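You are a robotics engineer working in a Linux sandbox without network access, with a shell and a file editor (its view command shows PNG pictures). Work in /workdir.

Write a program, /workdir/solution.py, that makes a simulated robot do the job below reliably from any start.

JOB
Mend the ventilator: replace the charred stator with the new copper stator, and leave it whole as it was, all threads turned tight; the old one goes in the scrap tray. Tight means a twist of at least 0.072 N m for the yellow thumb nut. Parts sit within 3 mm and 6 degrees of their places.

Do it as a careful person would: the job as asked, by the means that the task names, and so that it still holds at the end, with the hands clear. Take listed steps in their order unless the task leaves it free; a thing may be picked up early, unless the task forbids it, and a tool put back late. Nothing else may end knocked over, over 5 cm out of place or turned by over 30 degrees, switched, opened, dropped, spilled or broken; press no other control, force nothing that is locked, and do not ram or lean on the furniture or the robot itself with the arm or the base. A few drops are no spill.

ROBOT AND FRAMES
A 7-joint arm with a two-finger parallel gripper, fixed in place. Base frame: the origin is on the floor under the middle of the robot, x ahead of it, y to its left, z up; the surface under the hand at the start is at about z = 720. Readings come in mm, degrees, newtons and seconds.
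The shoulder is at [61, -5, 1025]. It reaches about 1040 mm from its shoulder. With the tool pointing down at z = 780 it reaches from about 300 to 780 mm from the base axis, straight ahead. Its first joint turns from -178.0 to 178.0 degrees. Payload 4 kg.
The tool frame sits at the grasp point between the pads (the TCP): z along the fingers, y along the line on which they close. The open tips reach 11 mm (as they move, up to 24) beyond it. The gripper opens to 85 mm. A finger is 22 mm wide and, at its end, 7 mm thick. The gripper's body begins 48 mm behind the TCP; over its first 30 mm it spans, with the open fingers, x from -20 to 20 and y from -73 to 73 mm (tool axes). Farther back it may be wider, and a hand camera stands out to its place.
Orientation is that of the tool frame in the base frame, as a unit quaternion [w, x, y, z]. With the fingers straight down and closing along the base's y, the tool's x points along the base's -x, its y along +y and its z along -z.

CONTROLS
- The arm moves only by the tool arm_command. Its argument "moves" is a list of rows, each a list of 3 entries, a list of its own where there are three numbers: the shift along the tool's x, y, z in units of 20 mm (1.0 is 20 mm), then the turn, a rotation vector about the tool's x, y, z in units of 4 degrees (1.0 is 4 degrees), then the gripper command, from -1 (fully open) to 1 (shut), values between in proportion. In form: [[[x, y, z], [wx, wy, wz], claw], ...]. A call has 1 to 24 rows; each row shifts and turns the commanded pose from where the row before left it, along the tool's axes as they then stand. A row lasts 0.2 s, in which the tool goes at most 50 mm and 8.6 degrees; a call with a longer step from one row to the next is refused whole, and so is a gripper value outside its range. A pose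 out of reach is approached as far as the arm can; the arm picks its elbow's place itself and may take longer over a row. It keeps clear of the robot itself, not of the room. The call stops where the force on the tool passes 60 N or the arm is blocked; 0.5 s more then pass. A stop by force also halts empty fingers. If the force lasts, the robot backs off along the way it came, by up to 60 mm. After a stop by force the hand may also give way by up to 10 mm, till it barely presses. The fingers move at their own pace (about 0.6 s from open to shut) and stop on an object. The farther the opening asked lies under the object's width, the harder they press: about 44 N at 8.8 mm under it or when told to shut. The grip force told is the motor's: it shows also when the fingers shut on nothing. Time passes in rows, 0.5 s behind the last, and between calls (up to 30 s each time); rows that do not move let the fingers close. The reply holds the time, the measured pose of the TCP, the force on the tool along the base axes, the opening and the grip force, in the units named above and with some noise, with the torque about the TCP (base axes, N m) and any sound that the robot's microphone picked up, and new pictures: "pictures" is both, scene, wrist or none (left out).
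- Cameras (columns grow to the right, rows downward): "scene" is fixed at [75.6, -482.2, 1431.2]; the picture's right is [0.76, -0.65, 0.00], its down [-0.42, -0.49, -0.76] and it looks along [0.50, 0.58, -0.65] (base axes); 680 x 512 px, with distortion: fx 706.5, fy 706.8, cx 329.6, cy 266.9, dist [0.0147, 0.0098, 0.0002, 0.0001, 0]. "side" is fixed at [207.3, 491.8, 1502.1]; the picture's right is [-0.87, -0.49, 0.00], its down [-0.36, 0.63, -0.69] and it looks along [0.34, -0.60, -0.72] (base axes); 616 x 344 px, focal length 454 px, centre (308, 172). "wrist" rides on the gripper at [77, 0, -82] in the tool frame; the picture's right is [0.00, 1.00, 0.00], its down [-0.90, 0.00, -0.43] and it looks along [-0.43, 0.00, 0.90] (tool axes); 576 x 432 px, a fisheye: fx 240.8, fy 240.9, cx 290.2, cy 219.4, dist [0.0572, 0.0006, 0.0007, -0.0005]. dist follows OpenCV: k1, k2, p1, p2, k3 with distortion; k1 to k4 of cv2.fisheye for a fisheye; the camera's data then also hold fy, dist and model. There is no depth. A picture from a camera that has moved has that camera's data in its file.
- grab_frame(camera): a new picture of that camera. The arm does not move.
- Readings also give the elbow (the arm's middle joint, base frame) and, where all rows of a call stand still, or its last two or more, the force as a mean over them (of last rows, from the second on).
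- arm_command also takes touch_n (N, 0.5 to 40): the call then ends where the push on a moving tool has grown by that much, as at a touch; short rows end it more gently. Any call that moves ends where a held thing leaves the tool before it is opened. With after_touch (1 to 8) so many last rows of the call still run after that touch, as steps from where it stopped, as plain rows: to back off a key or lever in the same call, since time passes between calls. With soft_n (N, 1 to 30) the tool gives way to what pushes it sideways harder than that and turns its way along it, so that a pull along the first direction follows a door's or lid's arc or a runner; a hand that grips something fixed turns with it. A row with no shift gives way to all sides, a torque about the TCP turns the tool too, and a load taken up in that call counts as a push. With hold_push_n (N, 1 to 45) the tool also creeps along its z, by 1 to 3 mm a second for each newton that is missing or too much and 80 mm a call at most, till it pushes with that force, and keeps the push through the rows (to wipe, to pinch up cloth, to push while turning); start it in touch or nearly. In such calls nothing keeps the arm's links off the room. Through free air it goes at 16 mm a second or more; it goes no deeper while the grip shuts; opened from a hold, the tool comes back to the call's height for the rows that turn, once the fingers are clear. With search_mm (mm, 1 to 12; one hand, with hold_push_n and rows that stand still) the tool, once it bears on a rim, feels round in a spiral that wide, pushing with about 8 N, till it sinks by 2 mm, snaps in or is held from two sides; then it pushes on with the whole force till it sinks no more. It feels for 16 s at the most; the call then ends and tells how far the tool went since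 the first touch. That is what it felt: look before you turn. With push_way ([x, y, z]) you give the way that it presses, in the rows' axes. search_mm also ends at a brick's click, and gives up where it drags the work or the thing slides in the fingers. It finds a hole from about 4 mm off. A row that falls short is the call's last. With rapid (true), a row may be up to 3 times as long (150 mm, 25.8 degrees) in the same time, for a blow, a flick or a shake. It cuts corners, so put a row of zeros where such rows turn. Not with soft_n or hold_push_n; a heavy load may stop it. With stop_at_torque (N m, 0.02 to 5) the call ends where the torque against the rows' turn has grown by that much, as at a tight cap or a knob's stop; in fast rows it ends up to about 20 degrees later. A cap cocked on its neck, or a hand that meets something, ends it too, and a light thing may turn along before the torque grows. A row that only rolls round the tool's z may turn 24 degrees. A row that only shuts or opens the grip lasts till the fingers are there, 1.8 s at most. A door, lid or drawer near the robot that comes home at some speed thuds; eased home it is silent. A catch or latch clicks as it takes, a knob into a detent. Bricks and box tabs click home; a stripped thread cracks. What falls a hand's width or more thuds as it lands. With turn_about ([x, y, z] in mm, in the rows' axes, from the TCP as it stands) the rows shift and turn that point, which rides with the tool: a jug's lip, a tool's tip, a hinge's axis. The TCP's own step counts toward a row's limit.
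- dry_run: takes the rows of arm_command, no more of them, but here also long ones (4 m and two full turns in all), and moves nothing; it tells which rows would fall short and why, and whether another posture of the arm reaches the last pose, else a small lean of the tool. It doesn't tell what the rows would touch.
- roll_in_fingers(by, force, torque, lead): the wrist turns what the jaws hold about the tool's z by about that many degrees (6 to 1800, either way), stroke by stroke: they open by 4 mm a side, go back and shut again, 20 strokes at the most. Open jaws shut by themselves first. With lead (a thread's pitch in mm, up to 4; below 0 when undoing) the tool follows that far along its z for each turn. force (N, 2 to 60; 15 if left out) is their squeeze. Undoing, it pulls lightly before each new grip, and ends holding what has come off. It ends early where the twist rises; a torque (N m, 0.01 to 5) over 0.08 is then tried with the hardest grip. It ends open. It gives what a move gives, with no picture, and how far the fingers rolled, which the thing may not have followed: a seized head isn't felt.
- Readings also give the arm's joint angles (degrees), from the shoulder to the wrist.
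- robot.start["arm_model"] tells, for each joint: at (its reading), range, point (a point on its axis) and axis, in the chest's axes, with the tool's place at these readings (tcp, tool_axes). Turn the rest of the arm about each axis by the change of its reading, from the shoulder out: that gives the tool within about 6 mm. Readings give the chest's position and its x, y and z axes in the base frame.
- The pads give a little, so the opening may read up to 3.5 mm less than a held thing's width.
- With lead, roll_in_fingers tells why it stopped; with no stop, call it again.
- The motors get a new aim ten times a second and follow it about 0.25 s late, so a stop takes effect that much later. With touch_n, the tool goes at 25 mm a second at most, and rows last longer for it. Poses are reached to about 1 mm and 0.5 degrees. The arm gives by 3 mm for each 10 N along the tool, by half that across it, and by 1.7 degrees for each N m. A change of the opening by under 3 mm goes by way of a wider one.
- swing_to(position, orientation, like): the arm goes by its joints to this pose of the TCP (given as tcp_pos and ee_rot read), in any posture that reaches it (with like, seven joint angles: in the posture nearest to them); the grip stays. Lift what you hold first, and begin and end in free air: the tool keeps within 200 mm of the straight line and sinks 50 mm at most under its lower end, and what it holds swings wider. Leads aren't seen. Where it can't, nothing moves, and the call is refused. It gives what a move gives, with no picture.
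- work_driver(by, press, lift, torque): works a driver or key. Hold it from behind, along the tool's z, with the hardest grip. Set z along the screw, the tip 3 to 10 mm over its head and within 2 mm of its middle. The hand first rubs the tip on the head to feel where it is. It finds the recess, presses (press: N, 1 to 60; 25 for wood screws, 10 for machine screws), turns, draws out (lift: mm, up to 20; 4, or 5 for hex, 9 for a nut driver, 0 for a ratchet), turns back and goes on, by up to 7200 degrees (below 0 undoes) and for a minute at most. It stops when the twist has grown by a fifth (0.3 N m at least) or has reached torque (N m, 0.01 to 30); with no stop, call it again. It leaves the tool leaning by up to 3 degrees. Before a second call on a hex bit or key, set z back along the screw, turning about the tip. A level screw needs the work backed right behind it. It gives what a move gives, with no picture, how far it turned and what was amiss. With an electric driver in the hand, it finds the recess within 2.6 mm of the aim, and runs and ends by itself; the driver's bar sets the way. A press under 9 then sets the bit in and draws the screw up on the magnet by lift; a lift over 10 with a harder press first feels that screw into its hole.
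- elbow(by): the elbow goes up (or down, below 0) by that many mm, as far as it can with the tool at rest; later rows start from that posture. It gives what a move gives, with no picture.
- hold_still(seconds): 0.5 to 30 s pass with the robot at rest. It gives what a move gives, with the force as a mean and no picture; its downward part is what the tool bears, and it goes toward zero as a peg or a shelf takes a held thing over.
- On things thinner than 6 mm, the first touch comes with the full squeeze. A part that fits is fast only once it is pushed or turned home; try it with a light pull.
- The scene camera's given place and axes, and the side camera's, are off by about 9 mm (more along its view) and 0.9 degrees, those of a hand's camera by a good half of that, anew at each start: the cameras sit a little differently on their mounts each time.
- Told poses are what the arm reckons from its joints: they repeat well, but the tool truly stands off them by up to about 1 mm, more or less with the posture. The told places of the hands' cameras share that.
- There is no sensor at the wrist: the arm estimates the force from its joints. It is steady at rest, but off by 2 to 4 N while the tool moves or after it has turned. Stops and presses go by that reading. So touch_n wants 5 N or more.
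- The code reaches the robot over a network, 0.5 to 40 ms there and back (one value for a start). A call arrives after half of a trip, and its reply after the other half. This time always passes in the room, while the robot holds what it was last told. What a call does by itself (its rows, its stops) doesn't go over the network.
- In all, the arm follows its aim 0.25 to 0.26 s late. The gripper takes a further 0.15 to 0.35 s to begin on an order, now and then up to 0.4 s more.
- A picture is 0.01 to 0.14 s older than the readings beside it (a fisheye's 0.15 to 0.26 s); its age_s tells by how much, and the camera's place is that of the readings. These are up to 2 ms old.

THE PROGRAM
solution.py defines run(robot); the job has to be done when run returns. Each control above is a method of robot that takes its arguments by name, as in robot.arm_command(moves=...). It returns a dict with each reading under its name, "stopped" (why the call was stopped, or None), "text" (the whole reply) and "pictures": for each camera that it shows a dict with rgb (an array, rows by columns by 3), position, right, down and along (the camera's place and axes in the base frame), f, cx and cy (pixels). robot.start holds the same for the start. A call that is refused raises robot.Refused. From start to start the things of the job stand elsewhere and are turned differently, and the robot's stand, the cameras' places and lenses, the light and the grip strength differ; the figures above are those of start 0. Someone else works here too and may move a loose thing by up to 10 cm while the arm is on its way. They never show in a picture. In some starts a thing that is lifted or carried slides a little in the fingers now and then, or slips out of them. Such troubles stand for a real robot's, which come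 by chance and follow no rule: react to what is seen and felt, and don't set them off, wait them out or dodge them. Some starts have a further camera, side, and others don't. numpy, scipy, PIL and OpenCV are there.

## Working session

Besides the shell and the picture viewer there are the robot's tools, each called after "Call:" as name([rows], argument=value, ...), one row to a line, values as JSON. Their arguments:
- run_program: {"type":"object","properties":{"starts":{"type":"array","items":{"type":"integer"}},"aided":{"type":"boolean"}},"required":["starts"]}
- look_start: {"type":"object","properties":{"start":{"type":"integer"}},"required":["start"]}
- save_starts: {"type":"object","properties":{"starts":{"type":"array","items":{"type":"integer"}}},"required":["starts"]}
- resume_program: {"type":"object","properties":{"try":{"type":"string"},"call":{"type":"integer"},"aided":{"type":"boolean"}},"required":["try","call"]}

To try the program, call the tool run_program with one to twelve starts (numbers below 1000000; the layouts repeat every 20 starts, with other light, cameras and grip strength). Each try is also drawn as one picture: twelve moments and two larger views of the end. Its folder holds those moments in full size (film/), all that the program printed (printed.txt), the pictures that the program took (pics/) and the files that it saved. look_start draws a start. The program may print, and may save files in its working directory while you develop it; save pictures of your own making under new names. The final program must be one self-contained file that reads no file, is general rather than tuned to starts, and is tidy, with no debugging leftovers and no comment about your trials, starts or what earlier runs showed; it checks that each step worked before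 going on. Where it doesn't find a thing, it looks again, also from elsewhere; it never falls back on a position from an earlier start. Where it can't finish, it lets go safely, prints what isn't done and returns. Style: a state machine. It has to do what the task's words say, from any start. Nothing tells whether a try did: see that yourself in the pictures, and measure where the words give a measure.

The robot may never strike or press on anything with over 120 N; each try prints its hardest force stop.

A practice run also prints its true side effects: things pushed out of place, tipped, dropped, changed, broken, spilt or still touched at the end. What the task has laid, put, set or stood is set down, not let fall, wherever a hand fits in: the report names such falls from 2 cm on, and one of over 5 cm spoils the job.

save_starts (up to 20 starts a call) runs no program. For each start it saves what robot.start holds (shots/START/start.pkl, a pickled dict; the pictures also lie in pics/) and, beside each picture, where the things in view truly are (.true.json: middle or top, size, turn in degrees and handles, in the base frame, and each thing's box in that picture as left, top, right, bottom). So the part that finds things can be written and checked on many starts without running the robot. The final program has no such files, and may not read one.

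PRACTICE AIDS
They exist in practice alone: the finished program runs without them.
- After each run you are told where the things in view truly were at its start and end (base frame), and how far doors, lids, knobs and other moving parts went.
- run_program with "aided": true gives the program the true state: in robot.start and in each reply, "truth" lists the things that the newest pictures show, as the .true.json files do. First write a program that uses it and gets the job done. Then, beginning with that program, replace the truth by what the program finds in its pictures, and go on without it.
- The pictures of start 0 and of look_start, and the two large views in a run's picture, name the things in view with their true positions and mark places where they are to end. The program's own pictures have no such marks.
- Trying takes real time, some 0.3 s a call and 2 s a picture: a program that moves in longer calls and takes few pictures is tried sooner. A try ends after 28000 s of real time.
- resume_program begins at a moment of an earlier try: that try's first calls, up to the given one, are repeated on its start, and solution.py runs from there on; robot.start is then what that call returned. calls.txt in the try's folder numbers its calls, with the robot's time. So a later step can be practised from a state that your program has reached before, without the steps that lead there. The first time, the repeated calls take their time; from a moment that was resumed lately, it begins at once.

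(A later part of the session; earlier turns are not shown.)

```bash
cd /workdir; grep -B1 "SETBACK PICK" runs/026_start18/detail.txt | grep "w=" | cut -c1-150 | head -4; grep "SEE imp" runs/026_start18/detail.txt | cut -c1-140 | head -3; echo; awk '/STATE PICK \[\(.new/{c++} c==1||c==2' runs/026_start17/detail.txt | cut -c1-175 | head -42
```

```text
   t=81 n=2 p=[499.8 -35.2 869.3] e=[-0.5 -0.   0.5] y=134.8 pi=0 F=[-3.3, 0.7, 5.5] w=5.6 gf=39.9 j=[ -6  30  -2 103   2  48 -42] []  
   t=92 n=2 p=[500.1 -35.  869.9] e=[-0.9 -0.   1.1] y=134.8 pi=0 F=[0.8, -0.4, 5.2] w=5.6 gf=39.5 j=[ -7  30  -3 102   3  48 -43] []  
   t=103 n=2 p=[500.  -34.9 869.9] e=[-0.5  0.5  1.1] y=134.8 pi=0 F=[-0.6, 0.5, 3.1] w=5.6 gf=39.6 j=[ -6  30  -3 103   2  48 -43] []  
   t=114 n=2 p=[500.4 -35.2 870. ] e=[-0.4 -0.2  1.2] y=134.8 pi=0 F=[-2.0, -0.1, 4.7] w=5.6 gf=39.3 j=[ -6  30  -2 103   2  48 -42] []  
t=74 SEE impeller spindle 0.55 [499.5 -34.5 830.8] yaw 30.0 tilt 0 d [0. 0. 0.] ERR [-0.5 -0.2  6.8] -0.0 cpu 0.4
t=84 SEE impeller spindle 0.54 [499.5 -34.5 830.6] yaw 30.2 tilt 0 d [ 0.   0.  -0.1] ERR [-0.5 -0.2  6.6] 0.2 cpu 0.3
t=95 SEE impeller spindle 0.55 [499.5 -34.5 830.4] yaw 30.0 tilt 0 d [ 0.   0.  -0.4] ERR [-0.5 -0.2  6.4] 0.0 cpu 0.3

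t=550 STATE PICK [('new stator', 'ventilator')] 1
   t=551 n=1 p=[574.2 311.8 795.9] e=[ 0.  -0.5 -0.6] y=151.2 pi=0 F=[-0.7, 0.4, -0.8] w=76.5 gf=0.1 j=[ 17  57 -30  69  29  61 -78] []  
   t=552 n=2 p=[574.1 311.6 793.7] e=[-0.1 -0.7  0.2] y=151.2 pi=0 F=[0.7, 1.2, -0.9] w=76.5 gf=0.2 j=[ 17  58 -31  69  30  61 -79] []  
   t=553 n=2 p=[574.  312.6 793.1] e=[-0.3 -0.4 -0.1] y=151.2 pi=0 F=[0.6, 2.4, -1.9] w=76.5 gf=0.1 j=[ 17  58 -31  69  30  61 -79] []  
   t=557 n=14 p=[574.2 312.7 750.5] e=[-0.1 -0.3 -1. ] y=151.2 pi=0 F=[-0.9, -1.6, 0.8] w=76.5 gf=0.1 j=[ 18  61 -29  70  31  56 -80] ['touch_']  
   t=559 n=2 p=[573.9 312.6 751.4] e=[-0.4 -0.4 -0.1] y=151.2 pi=0 F=[-0.1, -0.4, -1.3] w=58.0 gf=37.8 j=[ 18  61 -29  70  31  56 -80] []  
t=559 STATE LIFT [('new stator', 'ventilator')] 1
   t=560 n=6 p=[574.7 313.  782. ] e=[0.4 0.  0.5] y=151.2 pi=0 F=[-0.8, -2.2, -1.1] w=58.0 gf=37.7 j=[ 17  58 -30  69  30  60 -79] ['touch_']  
t=560 STATE INSERT [('new stator', 'ventilator')] 1
   t=563 n=12 p=[548.8  66.  836.4] e=[-0.  0.  0.] y=179.8 pi=0 F=[-0.9, 0.0, -2.0] w=58.0 gf=38.2 j=[-17  45 -41  93  35  55 -37] []  
   t=564 n=1 p=[548.3  66.2 836.1] e=[-0.5  0.2 -0.3] y=179.8 pi=0 F=[-1.2, -1.3, -2.7] w=58.0 gf=37.6 j=[-17  45 -41  93  35  55 -37] ['pictur']  
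t=564 PIC 32 newstator_insert
t=564 HELD new stator False [ 0.4  0.  31.9] [ 3.8 -0.8  0. ] -2.5 0.19 [3.8 0.8 0. ] ERR [3.6 2.1 6.2] 2.3
t=564 SETBACK INSERT [('new stator', 'ventilator')] it does not go in at [ -0.9   0.2 116.6]
t=564 STATE RECOVER [('new stator', 'ventilator')] 2
t=564 STATE PARK [('new stator', 'ventilator')] 2
   t=568 n=11 p=[596.3 295.  770.8] e=[ 0.2 -0.3 -0.6] y=163.9 pi=0 F=[-0.6, 0.7, -3.0] w=58.0 gf=37.8 j=[ 14  61 -34  67  34  61 -65] []  
   t=570 n=14 p=[596.  295.1 761.4] e=[0. 0. 0.] y=164.0 pi=0 F=[-0.2, -2.0, -2.5] w=58.0 gf=38.0 j=[ 14  62 -33  67  34  60 -65] ['touch_'] stopped in row 6: the force on the
   t=571 n=2 p=[596.  295.1 761.4] e=[0. 0. 0.] y=164.0 pi=0 F=[1.0, -2.4, -0.4] w=74.5 gf=0.1 j=[ 14  62 -33  67  34  60 -65] []  
   t=572 n=3 p=[596.3 295.2 806.8] e=[0.3 0.1 0.4] y=164.0 pi=0 F=[1.2, -2.2, -0.7] w=74.5 gf=0.0 j=[ 14  59 -34  65  32  65 -64] []  
t=572 STATE LOCATE [('new stator', 'ventilator')] 2
   t=573 n=1 p=[596.3 295.  806.8] e=[ 0.3 -0.1  0.4] y=164.0 pi=0 F=[0.8, -2.0, -0.3] w=74.5 gf=0.1 j=[ 14  59 -34  65  32  65 -64] []  
   t=575 n=3 p=[600.5 294.4 796. ] e=[ 0.2 -0.4 -0.5] y=165.0 pi=0 F=[1.0, -1.6, -0.8] w=76.5 gf=0.1 j=[ 14  60 -33  64  32  64 -63] []  
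   t=576 n=1 p=[600.5 294.4 796.1] e=[ 0.2 -0.4 -0.4] y=165.0 pi=0 F=[0.7, -1.6, -0.8] w=76.5 gf=0.0 j=[ 14  60 -33  64  32  64 -63] ['pictur']  
t=576 PIC 33 newstator_locate
t=576 SEE new stator free 0.40 [596.1 295.3 719.5] yaw 119.1 tilt 0 d [-4.1  0.5  0. ] ERR [-0.9  0.3 -0.5] 0.1 cpu 0.5
t=576 STATE PICK [('new stator', 'ventilator')] 3
   t=577 n=1 p=[596.1 295.5 796.6] e=[-0.   0.2  0.1] y=164.1 pi=0 F=[0.3, -1.0, 0.4] w=76.5 gf=0.1 j=[ 14  59 -33  65  32  64 -64] []  
   t=578 n=2 p=[596.6 295.4 793.5] e=[0.5 0.1 0. ] y=164.1 pi=0 F=[1.2, -1.9, 1.7] w=76.5 gf=0.1 j=[ 14  60 -33  65  32  64 -64] []  
   t=581 n=14 p=[596.2 295.2 751.6] e=[ 0.1 -0.1  0.1] y=164.1 pi=0 F=[-2.5, 0.4, 0.5] w=76.5 gf=0.0 j=[ 14  63 -32  67  34  60 -65] ['touch_']  
   t=583 n=2 p=[596.1 295.3 751.7] e=[-0.   0.   0.2] y=164.1 pi=0 F=[-2.6, -0.3, 1.0] w=58.0 gf=38.0 j=[ 14  63 -32  67  34  60 -65] []  
t=583 STATE LIFT [('new stator', 'ventilator')] 3
   t=585 n=6 p=[596.6 295.1 781.9] e=[ 0.5 -0.2  0.4] y=164.1 pi=0 F=[0.7, 0.1, -7.7] w=58.0 gf=37.4 j=[ 14  61 -33  66  32  62 -64] ['touch_']  
t=585 STATE INSERT [('new stator', 'ventilator')] 3
   t=588 n=11 p=[548.2  66.6 837.9] e=[-1.   0.6  1.2] y=180.1 pi=-0 F=[2.4, 0.3, -6.2] w=58.0 gf=37.8 j=[-16  45 -41  93  34  55 -36] []  
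   t=588 n=1 p=[548.6  66.7 837.5] e=[-0.6  0.7  0.8] y=180.1 pi=-0 F=[1.8, -0.1, -5.4] w=58.0 gf=37.6 j=[-16  45 -41  93  34  55 -36] ['pictur']  
t=588 PIC 34 newstator_insert
t=588 HELD new stator False [ 0.1  0.  32.2] [ 2.8 -1.  -0. ] 0.2 0.22 [2.8 1.  0. ] ERR [2.4 1.6 3.8] -0.6
t=588 SETBACK INSERT [('new stator', 'ventilator')] it does not go in at [ -0.6   0.7 118. ]
t=588 STATE RECOVER [('new stator', 'ventilator')] 4
t=588 STATE PARK [('new stator', 'ventilator')] 4
   t=592 n=11 p=[597.5 295.2 772. ] e=[0.1 0.4 0.3] y=163.9 pi=0 F=[0.9, -0.8, -6.3] w=58.0 gf=37.0 j=[ 14  61 -33  66  33  61 -65] []  
```

```bash
cd /workdir && grep -h -B1 "STATE LIFT" runs/02[56]_start*/detail.txt | awk '/ w=/{match($0,/ w=[0-9.]+/); w=substr($0,RSTART+3,RLENGTH-3)} /STATE LIFT/{k=$4 $5; gsub(/[^a-z]/,"",k); sub(/(table|ventilator|rest|tray)$/,"",k); a[k]=a[k]" "w} END{for(k in a)print k,a[k]}' | python3 -c "
import sys,collections
for l in sys.stdin:
    k,*w=l.split(); print(k,sorted(collections.Counter(map(float,w)).items()))"
```

```text
rotor [(5.5, 10), (5.6, 12), (5.8, 8)]
cap [(21.1, 1), (21.2, 4), (21.3, 1), (21.6, 4), (22.0, 8), (22.1, 5), (22.7, 11), (22.8, 8), (22.9, 2)]
nut [(12.7, 3), (12.8, 12), (12.9, 3), (13.0, 1), (13.1, 12), (13.2, 17), (13.3, 4), (13.4, 4), (13.5, 1), (13.6, 5)]
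newstator [(57.9, 4), (58.0, 11), (58.1, 3)]
oldstator [(57.9, 4), (58.0, 8), (58.1, 3)]
bridge [(20.3, 8), (20.4, 8), (20.5, 14), (21.2, 2)]
impeller [(27.6, 1), (28.8, 19), (28.9, 2), (29.9, 4), (30.0, 2), (30.1, 5)]
collar [(22.0, 1), (22.3, 1), (22.4, 2), (23.0, 3), (23.2, 7), (23.3, 1), (23.4, 1), (23.5, 1), (23.6, 2), (23.7, 4), (23.9, 1), (24.0, 3), (24.1, 3)]
```

```bash
cd /workdir && wc -l src/*.py dev.py && cat src/head.py src/arm.py
```

```text
  231 src/arm.py
  324 src/bench.py
  181 src/camera.py
  215 src/collect.py
  187 src/fit.py
   17 src/head.py
  475 src/job.py
  144 src/shapes.py
   72 src/terrain.py
  101 dev.py
 1947 total
"""Mends the ventilator: takes it apart, swaps the charred stator for the copper one and builds it up again.

Everything is located with the hand camera, by fitting each part's shape to the pictures. A state machine
takes the parts through STEPS one by one and looks at the outcome of each. Units are mm, degrees and newtons.
"""
import contextlib
import copy
import enum
import functools
import itertools
from dataclasses import dataclass, replace

import cv2
import numpy as np
from scipy.optimize import least_squares, minimize
from scipy.spatial.transform import Rotation

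# ---------------------------------------------------------------- the arm

X, Y, Z = np.eye(3)
STILL = [0.0, 0.0, 0.0]


class Setback(Exception):
    """A step did not work out; the state machine decides what comes next."""


def turned(axis, degrees):
    return Rotation.from_rotvec(axis * degrees, degrees=True).as_matrix()


def spin(degrees):
    return turned(Z, degrees)


def attitude(yaw, pitch=0.0):
    """Tool axes: fingers down, pitched about the closing line so that the camera rises, then turned by yaw."""
    return spin(yaw) @ turned(Y, 180 + pitch)


def wrap(angle, period=360.0):
    return (angle + period / 2) % period - period / 2


def heading(vector):
    return np.degrees(np.arctan2(vector[1], vector[0]))


def apart(one, other):
    """The distance between two points as seen from above."""
    return np.linalg.norm(np.asarray(one)[..., :2] - other[:2], axis=-1)


def tip_reach(width):
    """How far the finger tips stand beyond the TCP at an opening."""
    return np.sqrt(57.5 ** 2 - (width / 2 - 5.5) ** 2) - 33.0


def claw_for(width):
    return float(np.clip(1 - width / 42.5, -1, 1))


@dataclass
class Hand:
    """A pose and opening of the hand. The yaw is not wrapped, so that the wrist never winds up."""
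    pos: np.ndarray
    yaw: float
    pitch: float = 0.0
    width: float = 0.0

    @property
    def axes(self):
        return attitude(self.yaw, self.pitch)

    def at_height(self, z):
        return replace(self, pos=np.r_[self.pos[:2], z])

    def raised(self, rise):
        return replace(self, pos=self.pos + rise * Z)

    def towards(self, other, share):
        return Hand(*(a + share * (b - a) for a, b in zip(vars(self).values(), vars(other).values())))


class Arm:
    """Turns absolute poses into the robot's relative rows."""

    def __init__(self, robot):
        self.robot, self.reply = robot, robot.start
        model = robot.start["arm_model"]
        shoulder, elbow, wrist = np.array(model["point"])[[1, 3, 5]]
        self.shoulder = robot.start["chest position"] + shoulder * [1, 0, 1]
        self.span = np.linalg.norm(elbow - shoulder) + np.linalg.norm(wrist - elbow) - 6
        self.hand_length = np.linalg.norm(model["tcp"] - wrist)
        self.aim = Hand(self.pos, 180.0, width=self.width)
        self.gripped = 0.0  # the width of what it carries
        self.strength = 40.0  # its hardest squeeze
        self.resync()

    @property
    def pos(self):
        return np.array(self.reply["tcp_pos"], float)

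    @property
    def axes(self):
        return Rotation.from_quat(np.roll(self.reply["ee_rot"], -1)).as_matrix()

    @property
    def width(self):
        return self.reply["grip_width"]

    @property
    def squeeze(self):
        return self.reply["grasp_force"]

    @property
    def carries(self):
        return 0 < self.gripped < 2 * self.width

    def ceiling(self, hand):
        """The greatest height to which a pose can be raised."""
        wrist = hand.pos - self.hand_length * hand.axes[:, 2]
        room = np.sqrt(max(self.span ** 2 - apart(wrist, self.shoulder) ** 2, 0))
        return hand.pos[2] + self.shoulder[2] + room - wrist[2]

    def bearing(self, place):
        return heading(place - self.shoulder)

    def resync(self):
        """After a stop the commanded pose is the measured one."""
        self.aim_axes = self.axes
        yaw = self.aim.yaw + wrap(heading(self.aim_axes[:, 1]) - 90 - self.aim.yaw)
        along = spin(-yaw) @ self.aim_axes[:, 2]
        self.aim = Hand(self.pos, yaw, np.degrees(np.arctan2(-along[0], -along[2])), self.aim.width)

    def send(self, rows, **options):
        """Runs rows; returns True if a touch or the push controller ended them."""
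        for first in range(0, len(rows), 24):
            try:
                self.reply = self.robot.arm_command(moves=rows[first:first + 24], **options)
            except self.robot.Refused as refusal:
                self.resync()
                raise Setback(f"the arm refused: {refusal}")
            why = self.reply["stopped"] or ("out of reach" if "out of reach" in self.reply["text"] else "")
            ended = bool(why) or "hold_push_n" in options
            if ended:
                self.resync()
            if "left the tool" in why or (self.gripped and not self.carries):
                self.gripped = 0.0
                raise Setback("it slipped out of the fingers")
            if why and not {"touch_n", "hold_push_n"} & set(options):
                raise Setback("the arm was stopped: " + why[:80])
            if ended:
                return True
        return False

    def still_rows(self, count):
        return [[STILL, STILL, claw_for(self.aim.width)]] * count

    def rows_along(self, path, step, turn_step=7.5):
        """The rows that lead through some poses in straight lines, with the fingers as they are."""
        axes, rows = self.aim_axes, []
        for start, goal in zip((self.aim, *path), path):
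            turn = np.hypot(goal.yaw - start.yaw, goal.pitch - start.pitch)
            count = int(max(1, np.ceil(np.linalg.norm(goal.pos - start.pos) / step), np.ceil(turn / turn_step)))
            for row in range(count):
                ahead = start.towards(goal, (row + 1) / count).axes
                shift = axes.T @ (goal.pos - start.pos) / count
                roll = Rotation.from_matrix(axes.T @ ahead).as_rotvec(degrees=True)
                rows.append([(shift / 20).tolist(), (roll / 4).tolist(), claw_for(self.aim.width)])
                axes = ahead
        return rows

    def move(self, *path, step=40.0, rest=0, **options):
        rows = self.rows_along(path, step)
        self.aim, self.aim_axes = replace(path[-1], width=self.aim.width), path[-1].axes
        return self.send(rows + self.still_rows(rest), **options)

    def home_in(self, goal):
        """Goes to a pose nearby and takes out what the arm misses it by."""
        self.move(goal, step=15, rest=1)
        if np.linalg.norm(self.pos - goal.pos) > 0.5:
            self.move(replace(goal, pos=2 * goal.pos - self.pos), rest=1)

    def to_height(self, z, **options):
        return self.move(self.aim.at_height(z), **options)

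    def touch_down(self, z, force=6.0):
        """Sinks towards z; returns True if something was met on the way."""
        return self.to_height(z, step=3, touch_n=force)

    def draw_up(self, z):
        """Rises to z. A load that sticks gets a steady pull; returns False if it stays stuck."""
        for _ in range(3):
            if not self.to_height(z, step=5, touch_n=12):
                return True
            stuck_at = self.pos[2]
            for lead in (6, 8, 10, 11, 12, 12, 12, 13, 13, 13):
                self.to_height(stuck_at + lead, rest=4)
                if self.pos[2] > stuck_at + lead - 3:
                    break
            else:
                return False
        return False

    def grip(self, width):
        self.aim = replace(self.aim, width=width)
        self.send(self.still_rows(2))

    def feel_around(self):
        """Bears down lightly and spirals until the held part sinks in."""
        self.send(self.still_rows(2), hold_push_n=8, search_mm=4, push_way=(self.aim_axes.T @ -Z).tolist())

    def picture(self):
        self.send(self.still_rows(1), pictures="wrist")
        return self.reply["pictures"]["wrist"]

    def swing(self, pos):
        """Takes up the working posture, elbow up, at a place in free air."""
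        try:
            self.reply = self.robot.swing_to(position=list(map(float, pos)), orientation=[0, 0.7071, -0.7071, 0],
                                             like=[float(self.bearing(pos)), 20, 0, 85, 0, 75, -90])
        except self.robot.Refused as refusal:
            raise Setback(f"the arm refused: {refusal}")
        self.aim = replace(self.aim, yaw=90.0)
        self.resync()

    @staticmethod
    def turn_rows(angle, width):
        count = int(np.ceil(abs(angle) / 23.9))
        return [[STILL, [0.0, 0.0, -angle / count / 4], claw_for(width)]] * count

    def turn_about(self, lever, angle):
        """Turns about the upright axis that lies lever mm along the tool's x."""
        pivot = self.aim.pos + lever * self.aim_axes[:, 0]
        self.aim_axes = spin(angle) @ self.aim_axes
        self.aim = replace(self.aim, pos=pivot - lever * self.aim_axes[:, 0], yaw=self.aim.yaw + angle)
        self.send(self.turn_rows(angle, self.aim.width), turn_about=[lever, 0, 0], rapid=True)

    def strokes(self, lever, angle, count, shut):
        """Grips, turns about that axis, lets go and turns back, count times."""
        stroke = ([[STILL, STILL, claw_for(shut)]] + self.turn_rows(angle, shut)
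                  + self.still_rows(1) + self.turn_rows(-angle, self.aim.width))
        per_call = 24 // len(stroke)
        for done in range(0, count, per_call):
            self.send(stroke * min(per_call, count - done), turn_about=[lever, 0, 0], rapid=True)
```

```bash
cd /workdir && cat src/bench.py
```

```text
# ---------------------------------------------------------------- looking and moving over the table

TABLE_HEIGHT = 720.0  # roughly; it is measured by touch
SEEN, SPOTTED, CERTAIN = 0.22, 0.28, 0.42  # scores: where a thing is expected, elsewhere, beyond doubt
HOVER = 45.0  # above a grasp, for the last look
CRUISE = 125.0  # above the table, for the lowest point of hand and load on longer ways
HANDY_YAW = 135.0  # against the arm's bearing
LOOKOUTS = [(0, -130, 90), (0, 290, 90), (-20, 0, 180), (40, -300, 240), (110, 200, 150), (110, -150, 180)]


class Bench:
    """What is known to stand on the table, and how the hand looks at it and moves over it."""

    def __init__(self, robot):
        self.arm, self.mount, self.terrain = Arm(robot), np.zeros(6), None
        self.poses = {}  # where each thing that is not in the hand was last seen
        self.lost = {}  # the last known pose of each thing that is no longer there
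        self.seats = {}  # where each part belongs on the ventilator
        self.load = self.held = None  # the part in the hand, and its pose in tool axes

    # What is known

    @property
    def centre(self):
        return self.poses["frame"].origin

    def carried(self):
        return Pose(self.arm.axes @ self.held.axes, self.arm.pos + self.arm.axes @ self.held.origin)

    def in_tool_axes(self, pose):
        return Pose(self.arm.axes.T @ pose.axes, self.arm.axes.T @ (pose.origin - self.arm.pos))

    def take(self, name):
        self.load, self.held = name, self.in_tool_axes(self.poses.pop(name))
        self.arm.gripped = self.arm.width

    def put(self, pose):
        self.poses[self.load] = pose
        self.load, self.arm.gripped = None, 0.0

    def lose(self, name):
        self.lost[name] = self.poses.pop(name)

    def clouds(self, *skip):
        poses = {**self.poses, self.load: self.carried()} if self.load else self.poses
        return [pose.points(cloud(KINDS[name])) for name, pose in poses.items() if name not in skip]

    def heights(self, *skip):
        return np.maximum(self.terrain.strangers(self.clouds(self.load)),
                          self.terrain.relief(self.clouds(self.load, *skip)))

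    def on_spindle(self, name, pose):
        """Whether a part is upright on its shaft or studs, at whatever height."""
        return name in self.seats and not pose.toppled and apart(pose.origin, self.seats[name].origin) < 3

    def whereabouts(self, name):
        pose = self.poses[name]
        if self.on_spindle(name, pose):
            seat, period = self.seats[name], 90 if "stator" in name else KINDS[name].period
            askew = period and abs(wrap(pose.yaw - seat.yaw, period)) > 6
            return "astray" if askew or abs(pose.origin[2] - seat.origin[2]) > 3.5 else "ventilator"
        if pose.toppled:
            return "astray"
        return next((home for home, near in (("rest", 5), ("tray", 25))
                     if home in self.poses and apart(pose.origin, self.poses[home].origin) < near), "table")

    # Moving

    def body(self, width):
        """Points all over the hand and its load, in tool axes."""
        if self.load:
            return np.concatenate([hand_cloud(round(self.arm.gripped)), self.held.points(cloud(KINDS[self.load]))])
        return hand_cloud(round(width))

    def cleared(self, hand):
        """The pose, raised until it is clear of everything and lowered into reach."""
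        floor = self.terrain.floor(widen(self.heights(), 2), hand, self.body(hand.width))
        return hand.at_height(min(max(hand.pos[2], floor + 6), self.arm.ceiling(hand)))

    def travel(self, goal):
        """Goes up, across and down to a pose; round tall things if the straight way leads over them."""
        arm, start, heights, body = self.arm, self.arm.aim, widen(self.heights(), 3), self.body(goal.width)
        detours, routes = [[]], []
        if apart(start.pos, goal.pos) > 60:
            early, late = (replace(hand, pos=hand.pos - 120 * spin(arm.bearing(hand.pos))[:, 0])
                           for hand in (start, goal))
            detours += [[early], [late], [early, late]]
        for detour in detours:
            path = [start]
            for corner in (*detour, goal):
                count = int(max(apart(corner.pos, path[-1].pos) / 35, abs(corner.yaw - path[-1].yaw) / 7,
                                abs(corner.pitch - path[-1].pitch) / 7)) + 1
                path += [path[-1].towards(corner, (index + 1) / count) for index in range(count)]
            floors = np.array([self.terrain.floor(heights, hand, body) + 6 for hand in path])
            ceilings = np.array([arm.ceiling(hand) for hand in path])
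            cruise = self.terrain.level + CRUISE - (body @ goal.axes.T)[:, 2].min() if len(detours) > 1 else 0
            levels = np.minimum(np.maximum([hand.pos[2] for hand in path], max(floors.max(), cruise)), ceilings)
            routes.append((35 * len(path) + 4 * floors.max() + 100 * (floors - levels).clip(0).max(),
                           [hand.at_height(z) for hand, z in zip(path, levels)]))
        path = min(routes, key=lambda route: route[0])[1]
        if not self.load and goal.width != start.width:
            arm.move(path[0])
            arm.aim = replace(arm.aim, width=goal.width)
        arm.move(*path, goal)

    def hand_at(self, point, offset, yaw, pitch=0.0, width=0.0):
        """The hand that has a point at an offset (tool axes) from its TCP."""
        middle = self.arm.bearing(point) + 180
        return Hand(point - attitude(yaw, pitch) @ offset, middle + wrap(yaw - middle), pitch, min(width, 85.0))

    def awkwardness(self, hand, maps):
        """Grows as the wrist leaves its handy yaw, and steeply as the fingers or the camera lack room."""
        turn = hand.yaw - self.arm.bearing(hand.pos)
        lacks = [self.terrain.floor(heights, hand, hand_cloud(round(hand.width))) - hand.pos[2] for heights in maps]
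        strain = abs(abs(turn - 180) - 90) if hand.pitch > 30 else abs(turn - HANDY_YAW)
        return (strain + np.clip(lacks, 0, 30) @ [60, 6]
                + 1000 * (not 25 < turn < 310) + 5000 * (self.arm.ceiling(hand) < hand.pos[2]))

    def room_maps(self, *skip):
        heights = self.heights(*skip)
        return widen(heights, 1), widen(heights, 4)

    def handiest(self, hands, *skip):
        maps = self.room_maps(*skip)
        return min(hands, key=lambda hand: self.awkwardness(hand, maps))

    def stack(self):
        return [name for name, pose in self.poses.items() if name == "frame" or self.on_spindle(name, pose)]

    def free_places(self, radius, hands_at):
        """Of the hands that hands_at offers for bare places on the table, the best ones in order."""
        terrain, maps = self.terrain, self.room_maps()
        gap, inland = (cv2.distanceTransform(np.uint8(area), cv2.DIST_L2, 5) * terrain.CELL
                       for area in (maps[0] == 0, terrain.top()))
        reach = apart(terrain.grid, self.arm.shoulder)
        costs = apart(terrain.grid, self.centre) + 2 * (130 - inland).clip(0) + 3 * (radius + 45 - gap).clip(0)
        free = (gap > radius + 20) & (inland > radius + 35) & (reach > 310) & (reach < 640)
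        free[1::2] = free[:, 1::2] = False
        offers = []
        for cost, place in sorted(zip(costs[free], terrain.grid[free]), key=lambda pair: pair[0]):
            if offers and cost > min(offer[0] for offer in offers) + 40:
                break
            offers += [(cost + self.awkwardness(hand, maps), hand) for hand in hands_at(place)]
        if not offers:
            raise Setback("there is no room on the table")
        return [hand for _, hand in sorted(offers, key=lambda offer: offer[0])]

    # Looking

    def look(self):
        view = View(self.arm.picture(), (self.arm.pos, self.arm.axes, self.arm.width), self.mount)
        if self.terrain:
            self.terrain.update(view.without(self.clouds()))
        return view

    def overlook(self, place, yaw, height):
        """A pose from which the camera sees a place past the fingers and their load."""
        return self.cleared(self.hand_at(place, 50 * X, yaw, width=85).at_height(self.terrain.level + height))

    def lookout(self, x, y, yaw):
        hand = Hand(self.centre + [x, y, 250], yaw, width=85.0)
        return hand.at_height(min(hand.pos[2], self.arm.ceiling(hand)))

    def recognise(self, name, views, guess):
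        """The pose near a guess that fits the views best."""
        kind = KINDS[name]
        points = guess.points(cloud(kind))
        above = [other[other[:, 2] > points[:, 2].max() + 1] for other in self.clouds(name, "frame")]
        views = [view.without(other for other in above if len(other)) for view in views]
        if self.on_spindle(name, guess):
            seat, reach = self.seats[name], (kind.entry - kind.seat) // 2 + 6
            poses = [Pose(axes @ seat.axes, seat.origin + (reach - 6) * Z) for axes in ways_to_lie(kind, False)]
            return best_fit(views, kind, poses, [Z], reach)
        place = np.r_[bulk(kind, guess)[:2], points[:, 2].min() if guess.toppled else guess.origin[2]]
        return best_fit(views, kind, [resting(kind, axes, place) for axes in ways_to_lie(kind, guess.toppled)], [X, Y], 8)

    def sightings(self, name, views, near, reach):
        """The likeliest pose of a thing within reach of a point, for each place where it could rest."""
        kind, terrain = KINDS[name], self.terrain
        if name in self.seats and name in self.lost and apart(self.lost[name].origin, self.centre) < 80:
            yield self.recognise(name, views, self.seats[name])
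        area = terrain.top() & (terrain.strangers(self.clouds(self.load)) < 60) & (apart(terrain.grid, near) < reach)
        floors = [(None, 0.0, area)]
        if name == "rotor":
            floors.append(("rest", REST_SEAT, area))
        if name in self.lost and kind.seat:
            floors += [(support, rise, area & (apart(terrain.grid, self.poses[support].origin) < radius))
                       for support, rise, radius in (("frame", PLATE_HEIGHT, 72), ("tray", TRAY_FLOOR, 55))
                       if support in self.poses]
        for support, rise, cells in floors:
            ground = terrain.grid + rise * Z
            ground[~cells, 2] = np.nan
            others = self.clouds(support)
            yield spot([view.without(others) for view in views], kind, ground, ways_to_lie(kind, name in self.lost))

    def pick_out(self, name, views, near, reach=np.inf):
        """Notes where a thing is, if the views show it."""
        found = []
        for pose in self.sightings(name, views, near, reach):
            found.append(pose)
            if pose.score > CERTAIN:
                break
        best = max(found, key=lambda pose: pose.score)
        if best.score > SPOTTED:
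            self.poses[name] = best
            self.lost.pop(name, None)
        return name in self.poses

    def look_from(self, hand):
        self.travel(hand)
        return self.look()

    def search(self, name):
        """Looks for a thing: round the place where it was, then all over the table."""
        views = []
        if name in self.lost:
            place = self.lost[name].origin
            views = [self.look_from(self.overlook(place, self.arm.bearing(place) + yaw, 200)) for yaw in (240, 160, 80)]
            if self.pick_out(name, views, place, 170):
                return
        for lookouts in (LOOKOUTS[:3], LOOKOUTS[3:]):
            views += [self.look_from(self.cleared(self.lookout(*lookout))) for lookout in lookouts]
            if self.pick_out(name, views, self.centre):
                return
        raise Setback(f"the {name} is nowhere to be seen")

    def find(self, name, viewpoint):
        """Takes a thing's pose from a close look, at the viewpoint that suits where it turns out to be."""
        seen = False
        for _ in range(6):
            if name not in self.poses:
                self.search(name)
            hand, aim = viewpoint(), self.arm.aim
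            if np.linalg.norm(hand.pos - aim.pos) > 8 or abs(hand.yaw - aim.yaw) + abs(hand.pitch - aim.pitch) > 10:
                self.travel(hand)
            elif seen:
                return
            pose = self.recognise(name, [self.look()], self.poses[name])
            if pose.score < SEEN:
                self.lose(name)
            elif seen and apart(pose.origin, self.poses[name].origin) < 3:
                self.poses[name] = pose
                return
            else:
                self.poses[name] = pose
            seen = name in self.poses
        raise Setback(f"the {name} is not where it seems to be")

    # Getting to know the table

    def set_up(self, impeller, level):
        """Starts the map afresh from the impeller's pose."""
        centre = np.r_[impeller.origin[:2], level]
        self.terrain = Terrain(centre)
        self.seats = {name: Pose(impeller.axes, centre + KINDS[name].seat * Z)
                      for name in ("cap", "impeller", "collar", "rotor")}
        self.poses = {"frame": Pose(np.eye(3), centre), **self.seats}

    def sight_impeller(self):
        kind = KINDS["impeller"]
        places = [np.array([x, y, TABLE_HEIGHT + 330]) for x, y in ((430, 0), (480, 200), (480, -200))]
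        self.arm.swing(places[0])
        for place in places:
            self.arm.move(Hand(place, 90.0))
            ground = ground_grid(place + 100 * X, 400, 5, TABLE_HEIGHT + kind.seat)
            pose = spot([self.look()], kind, ground, ways_to_lie(kind, False))
            if pose.score > CERTAIN:
                return pose
        raise Setback("the ventilator is nowhere to be seen")

    def survey(self):
        """Measures the table, calibrates the hand camera, and finds the ventilator and all that the job needs."""
        arm, self.mount, self.terrain = self.arm, np.zeros(6), None
        impeller = self.sight_impeller()
        self.set_up(impeller, TABLE_HEIGHT)
        views = []
        for lookout in LOOKOUTS[:3]:
            arm.move(self.lookout(*lookout))
            views.append(self.look())

        hand = self.free_places(45, lambda place: [self.hand_at(place, 70 * Z, 180)])[0]
        self.travel(hand)
        if not arm.touch_down(TABLE_HEIGHT + tip_reach(0) - 25, 5):
            raise Setback("the table is not where it should be")
        level = arm.pos[2] - tip_reach(0)
        arm.to_height(level + 70)
        views += [self.look_from(self.cleared(replace(hand, yaw=yaw, width=85.0))) for yaw in (255, 180, 105)]

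        self.mount = calibrate(views, self.centre, level)
        for view in views:
            view.remount(self.mount)
        impeller = Pose(impeller.axes, impeller.origin + (level - TABLE_HEIGHT) * Z)
        impeller = best_fit(views[2::-1], KINDS["impeller"], [impeller], [X, Y], 20)
        if impeller.score < SPOTTED:
            raise Setback("the impeller does not show clearly")
        self.set_up(impeller, level)
        for view in views:
            self.terrain.update(view.without(self.clouds()))
        for name in ("tray", "rest", "new stator"):
            if not self.pick_out(name, views, self.centre):
                self.search(name)

    def gauge(self):
        """Takes the ventilator's axis and the line of its studs from the bridge and the two nuts."""
        bridge, nut, bearing = KINDS["bridge"], KINDS["nut 1"], self.arm.bearing(self.centre)
        views = [self.look_from(self.cleared(self.hand_at(self.centre, 165 * Z, bearing + yaw, width=60)))
                 for yaw in (200, 90, HANDY_YAW)]
        poses = [Pose(axes, self.centre + bridge.seat * Z) for axes in ways_to_lie(bridge, False)]
        arm_way = best_fit(views, bridge, poses, [X, Y], 2).axes[:, 0]
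        nuts = [best_fit(views, nut, [Pose(np.eye(3), self.centre + nut.seat * Z + side * STUD_RADIUS * arm_way)],
                         [X, Y], 4) for side in (1, -1)]
        line, middle = nuts[0].origin - nuts[1].origin, (nuts[0].origin + nuts[1].origin) / 2
        if (min(pose.score for pose in nuts) < SEEN or apart(middle, self.centre) > 3
                or abs(np.linalg.norm(line) - 2 * STUD_RADIUS) > 2):
            raise Setback("the nuts do not show clearly")
        self.centre[:2] = middle[:2]
        for seat in self.seats.values():
            seat.origin[:2] = middle[:2]
        for name, side in (("nut 1", 1), ("nut 2", -1), ("bridge", 0), ("old stator", 0), ("new stator", 0)):
            axes = spin(heading(line))
            self.seats[name] = Pose(axes, self.centre + axes @ [side * STUD_RADIUS, 0, KINDS[name].seat])
            self.poses.setdefault(name, self.seats[name])
```

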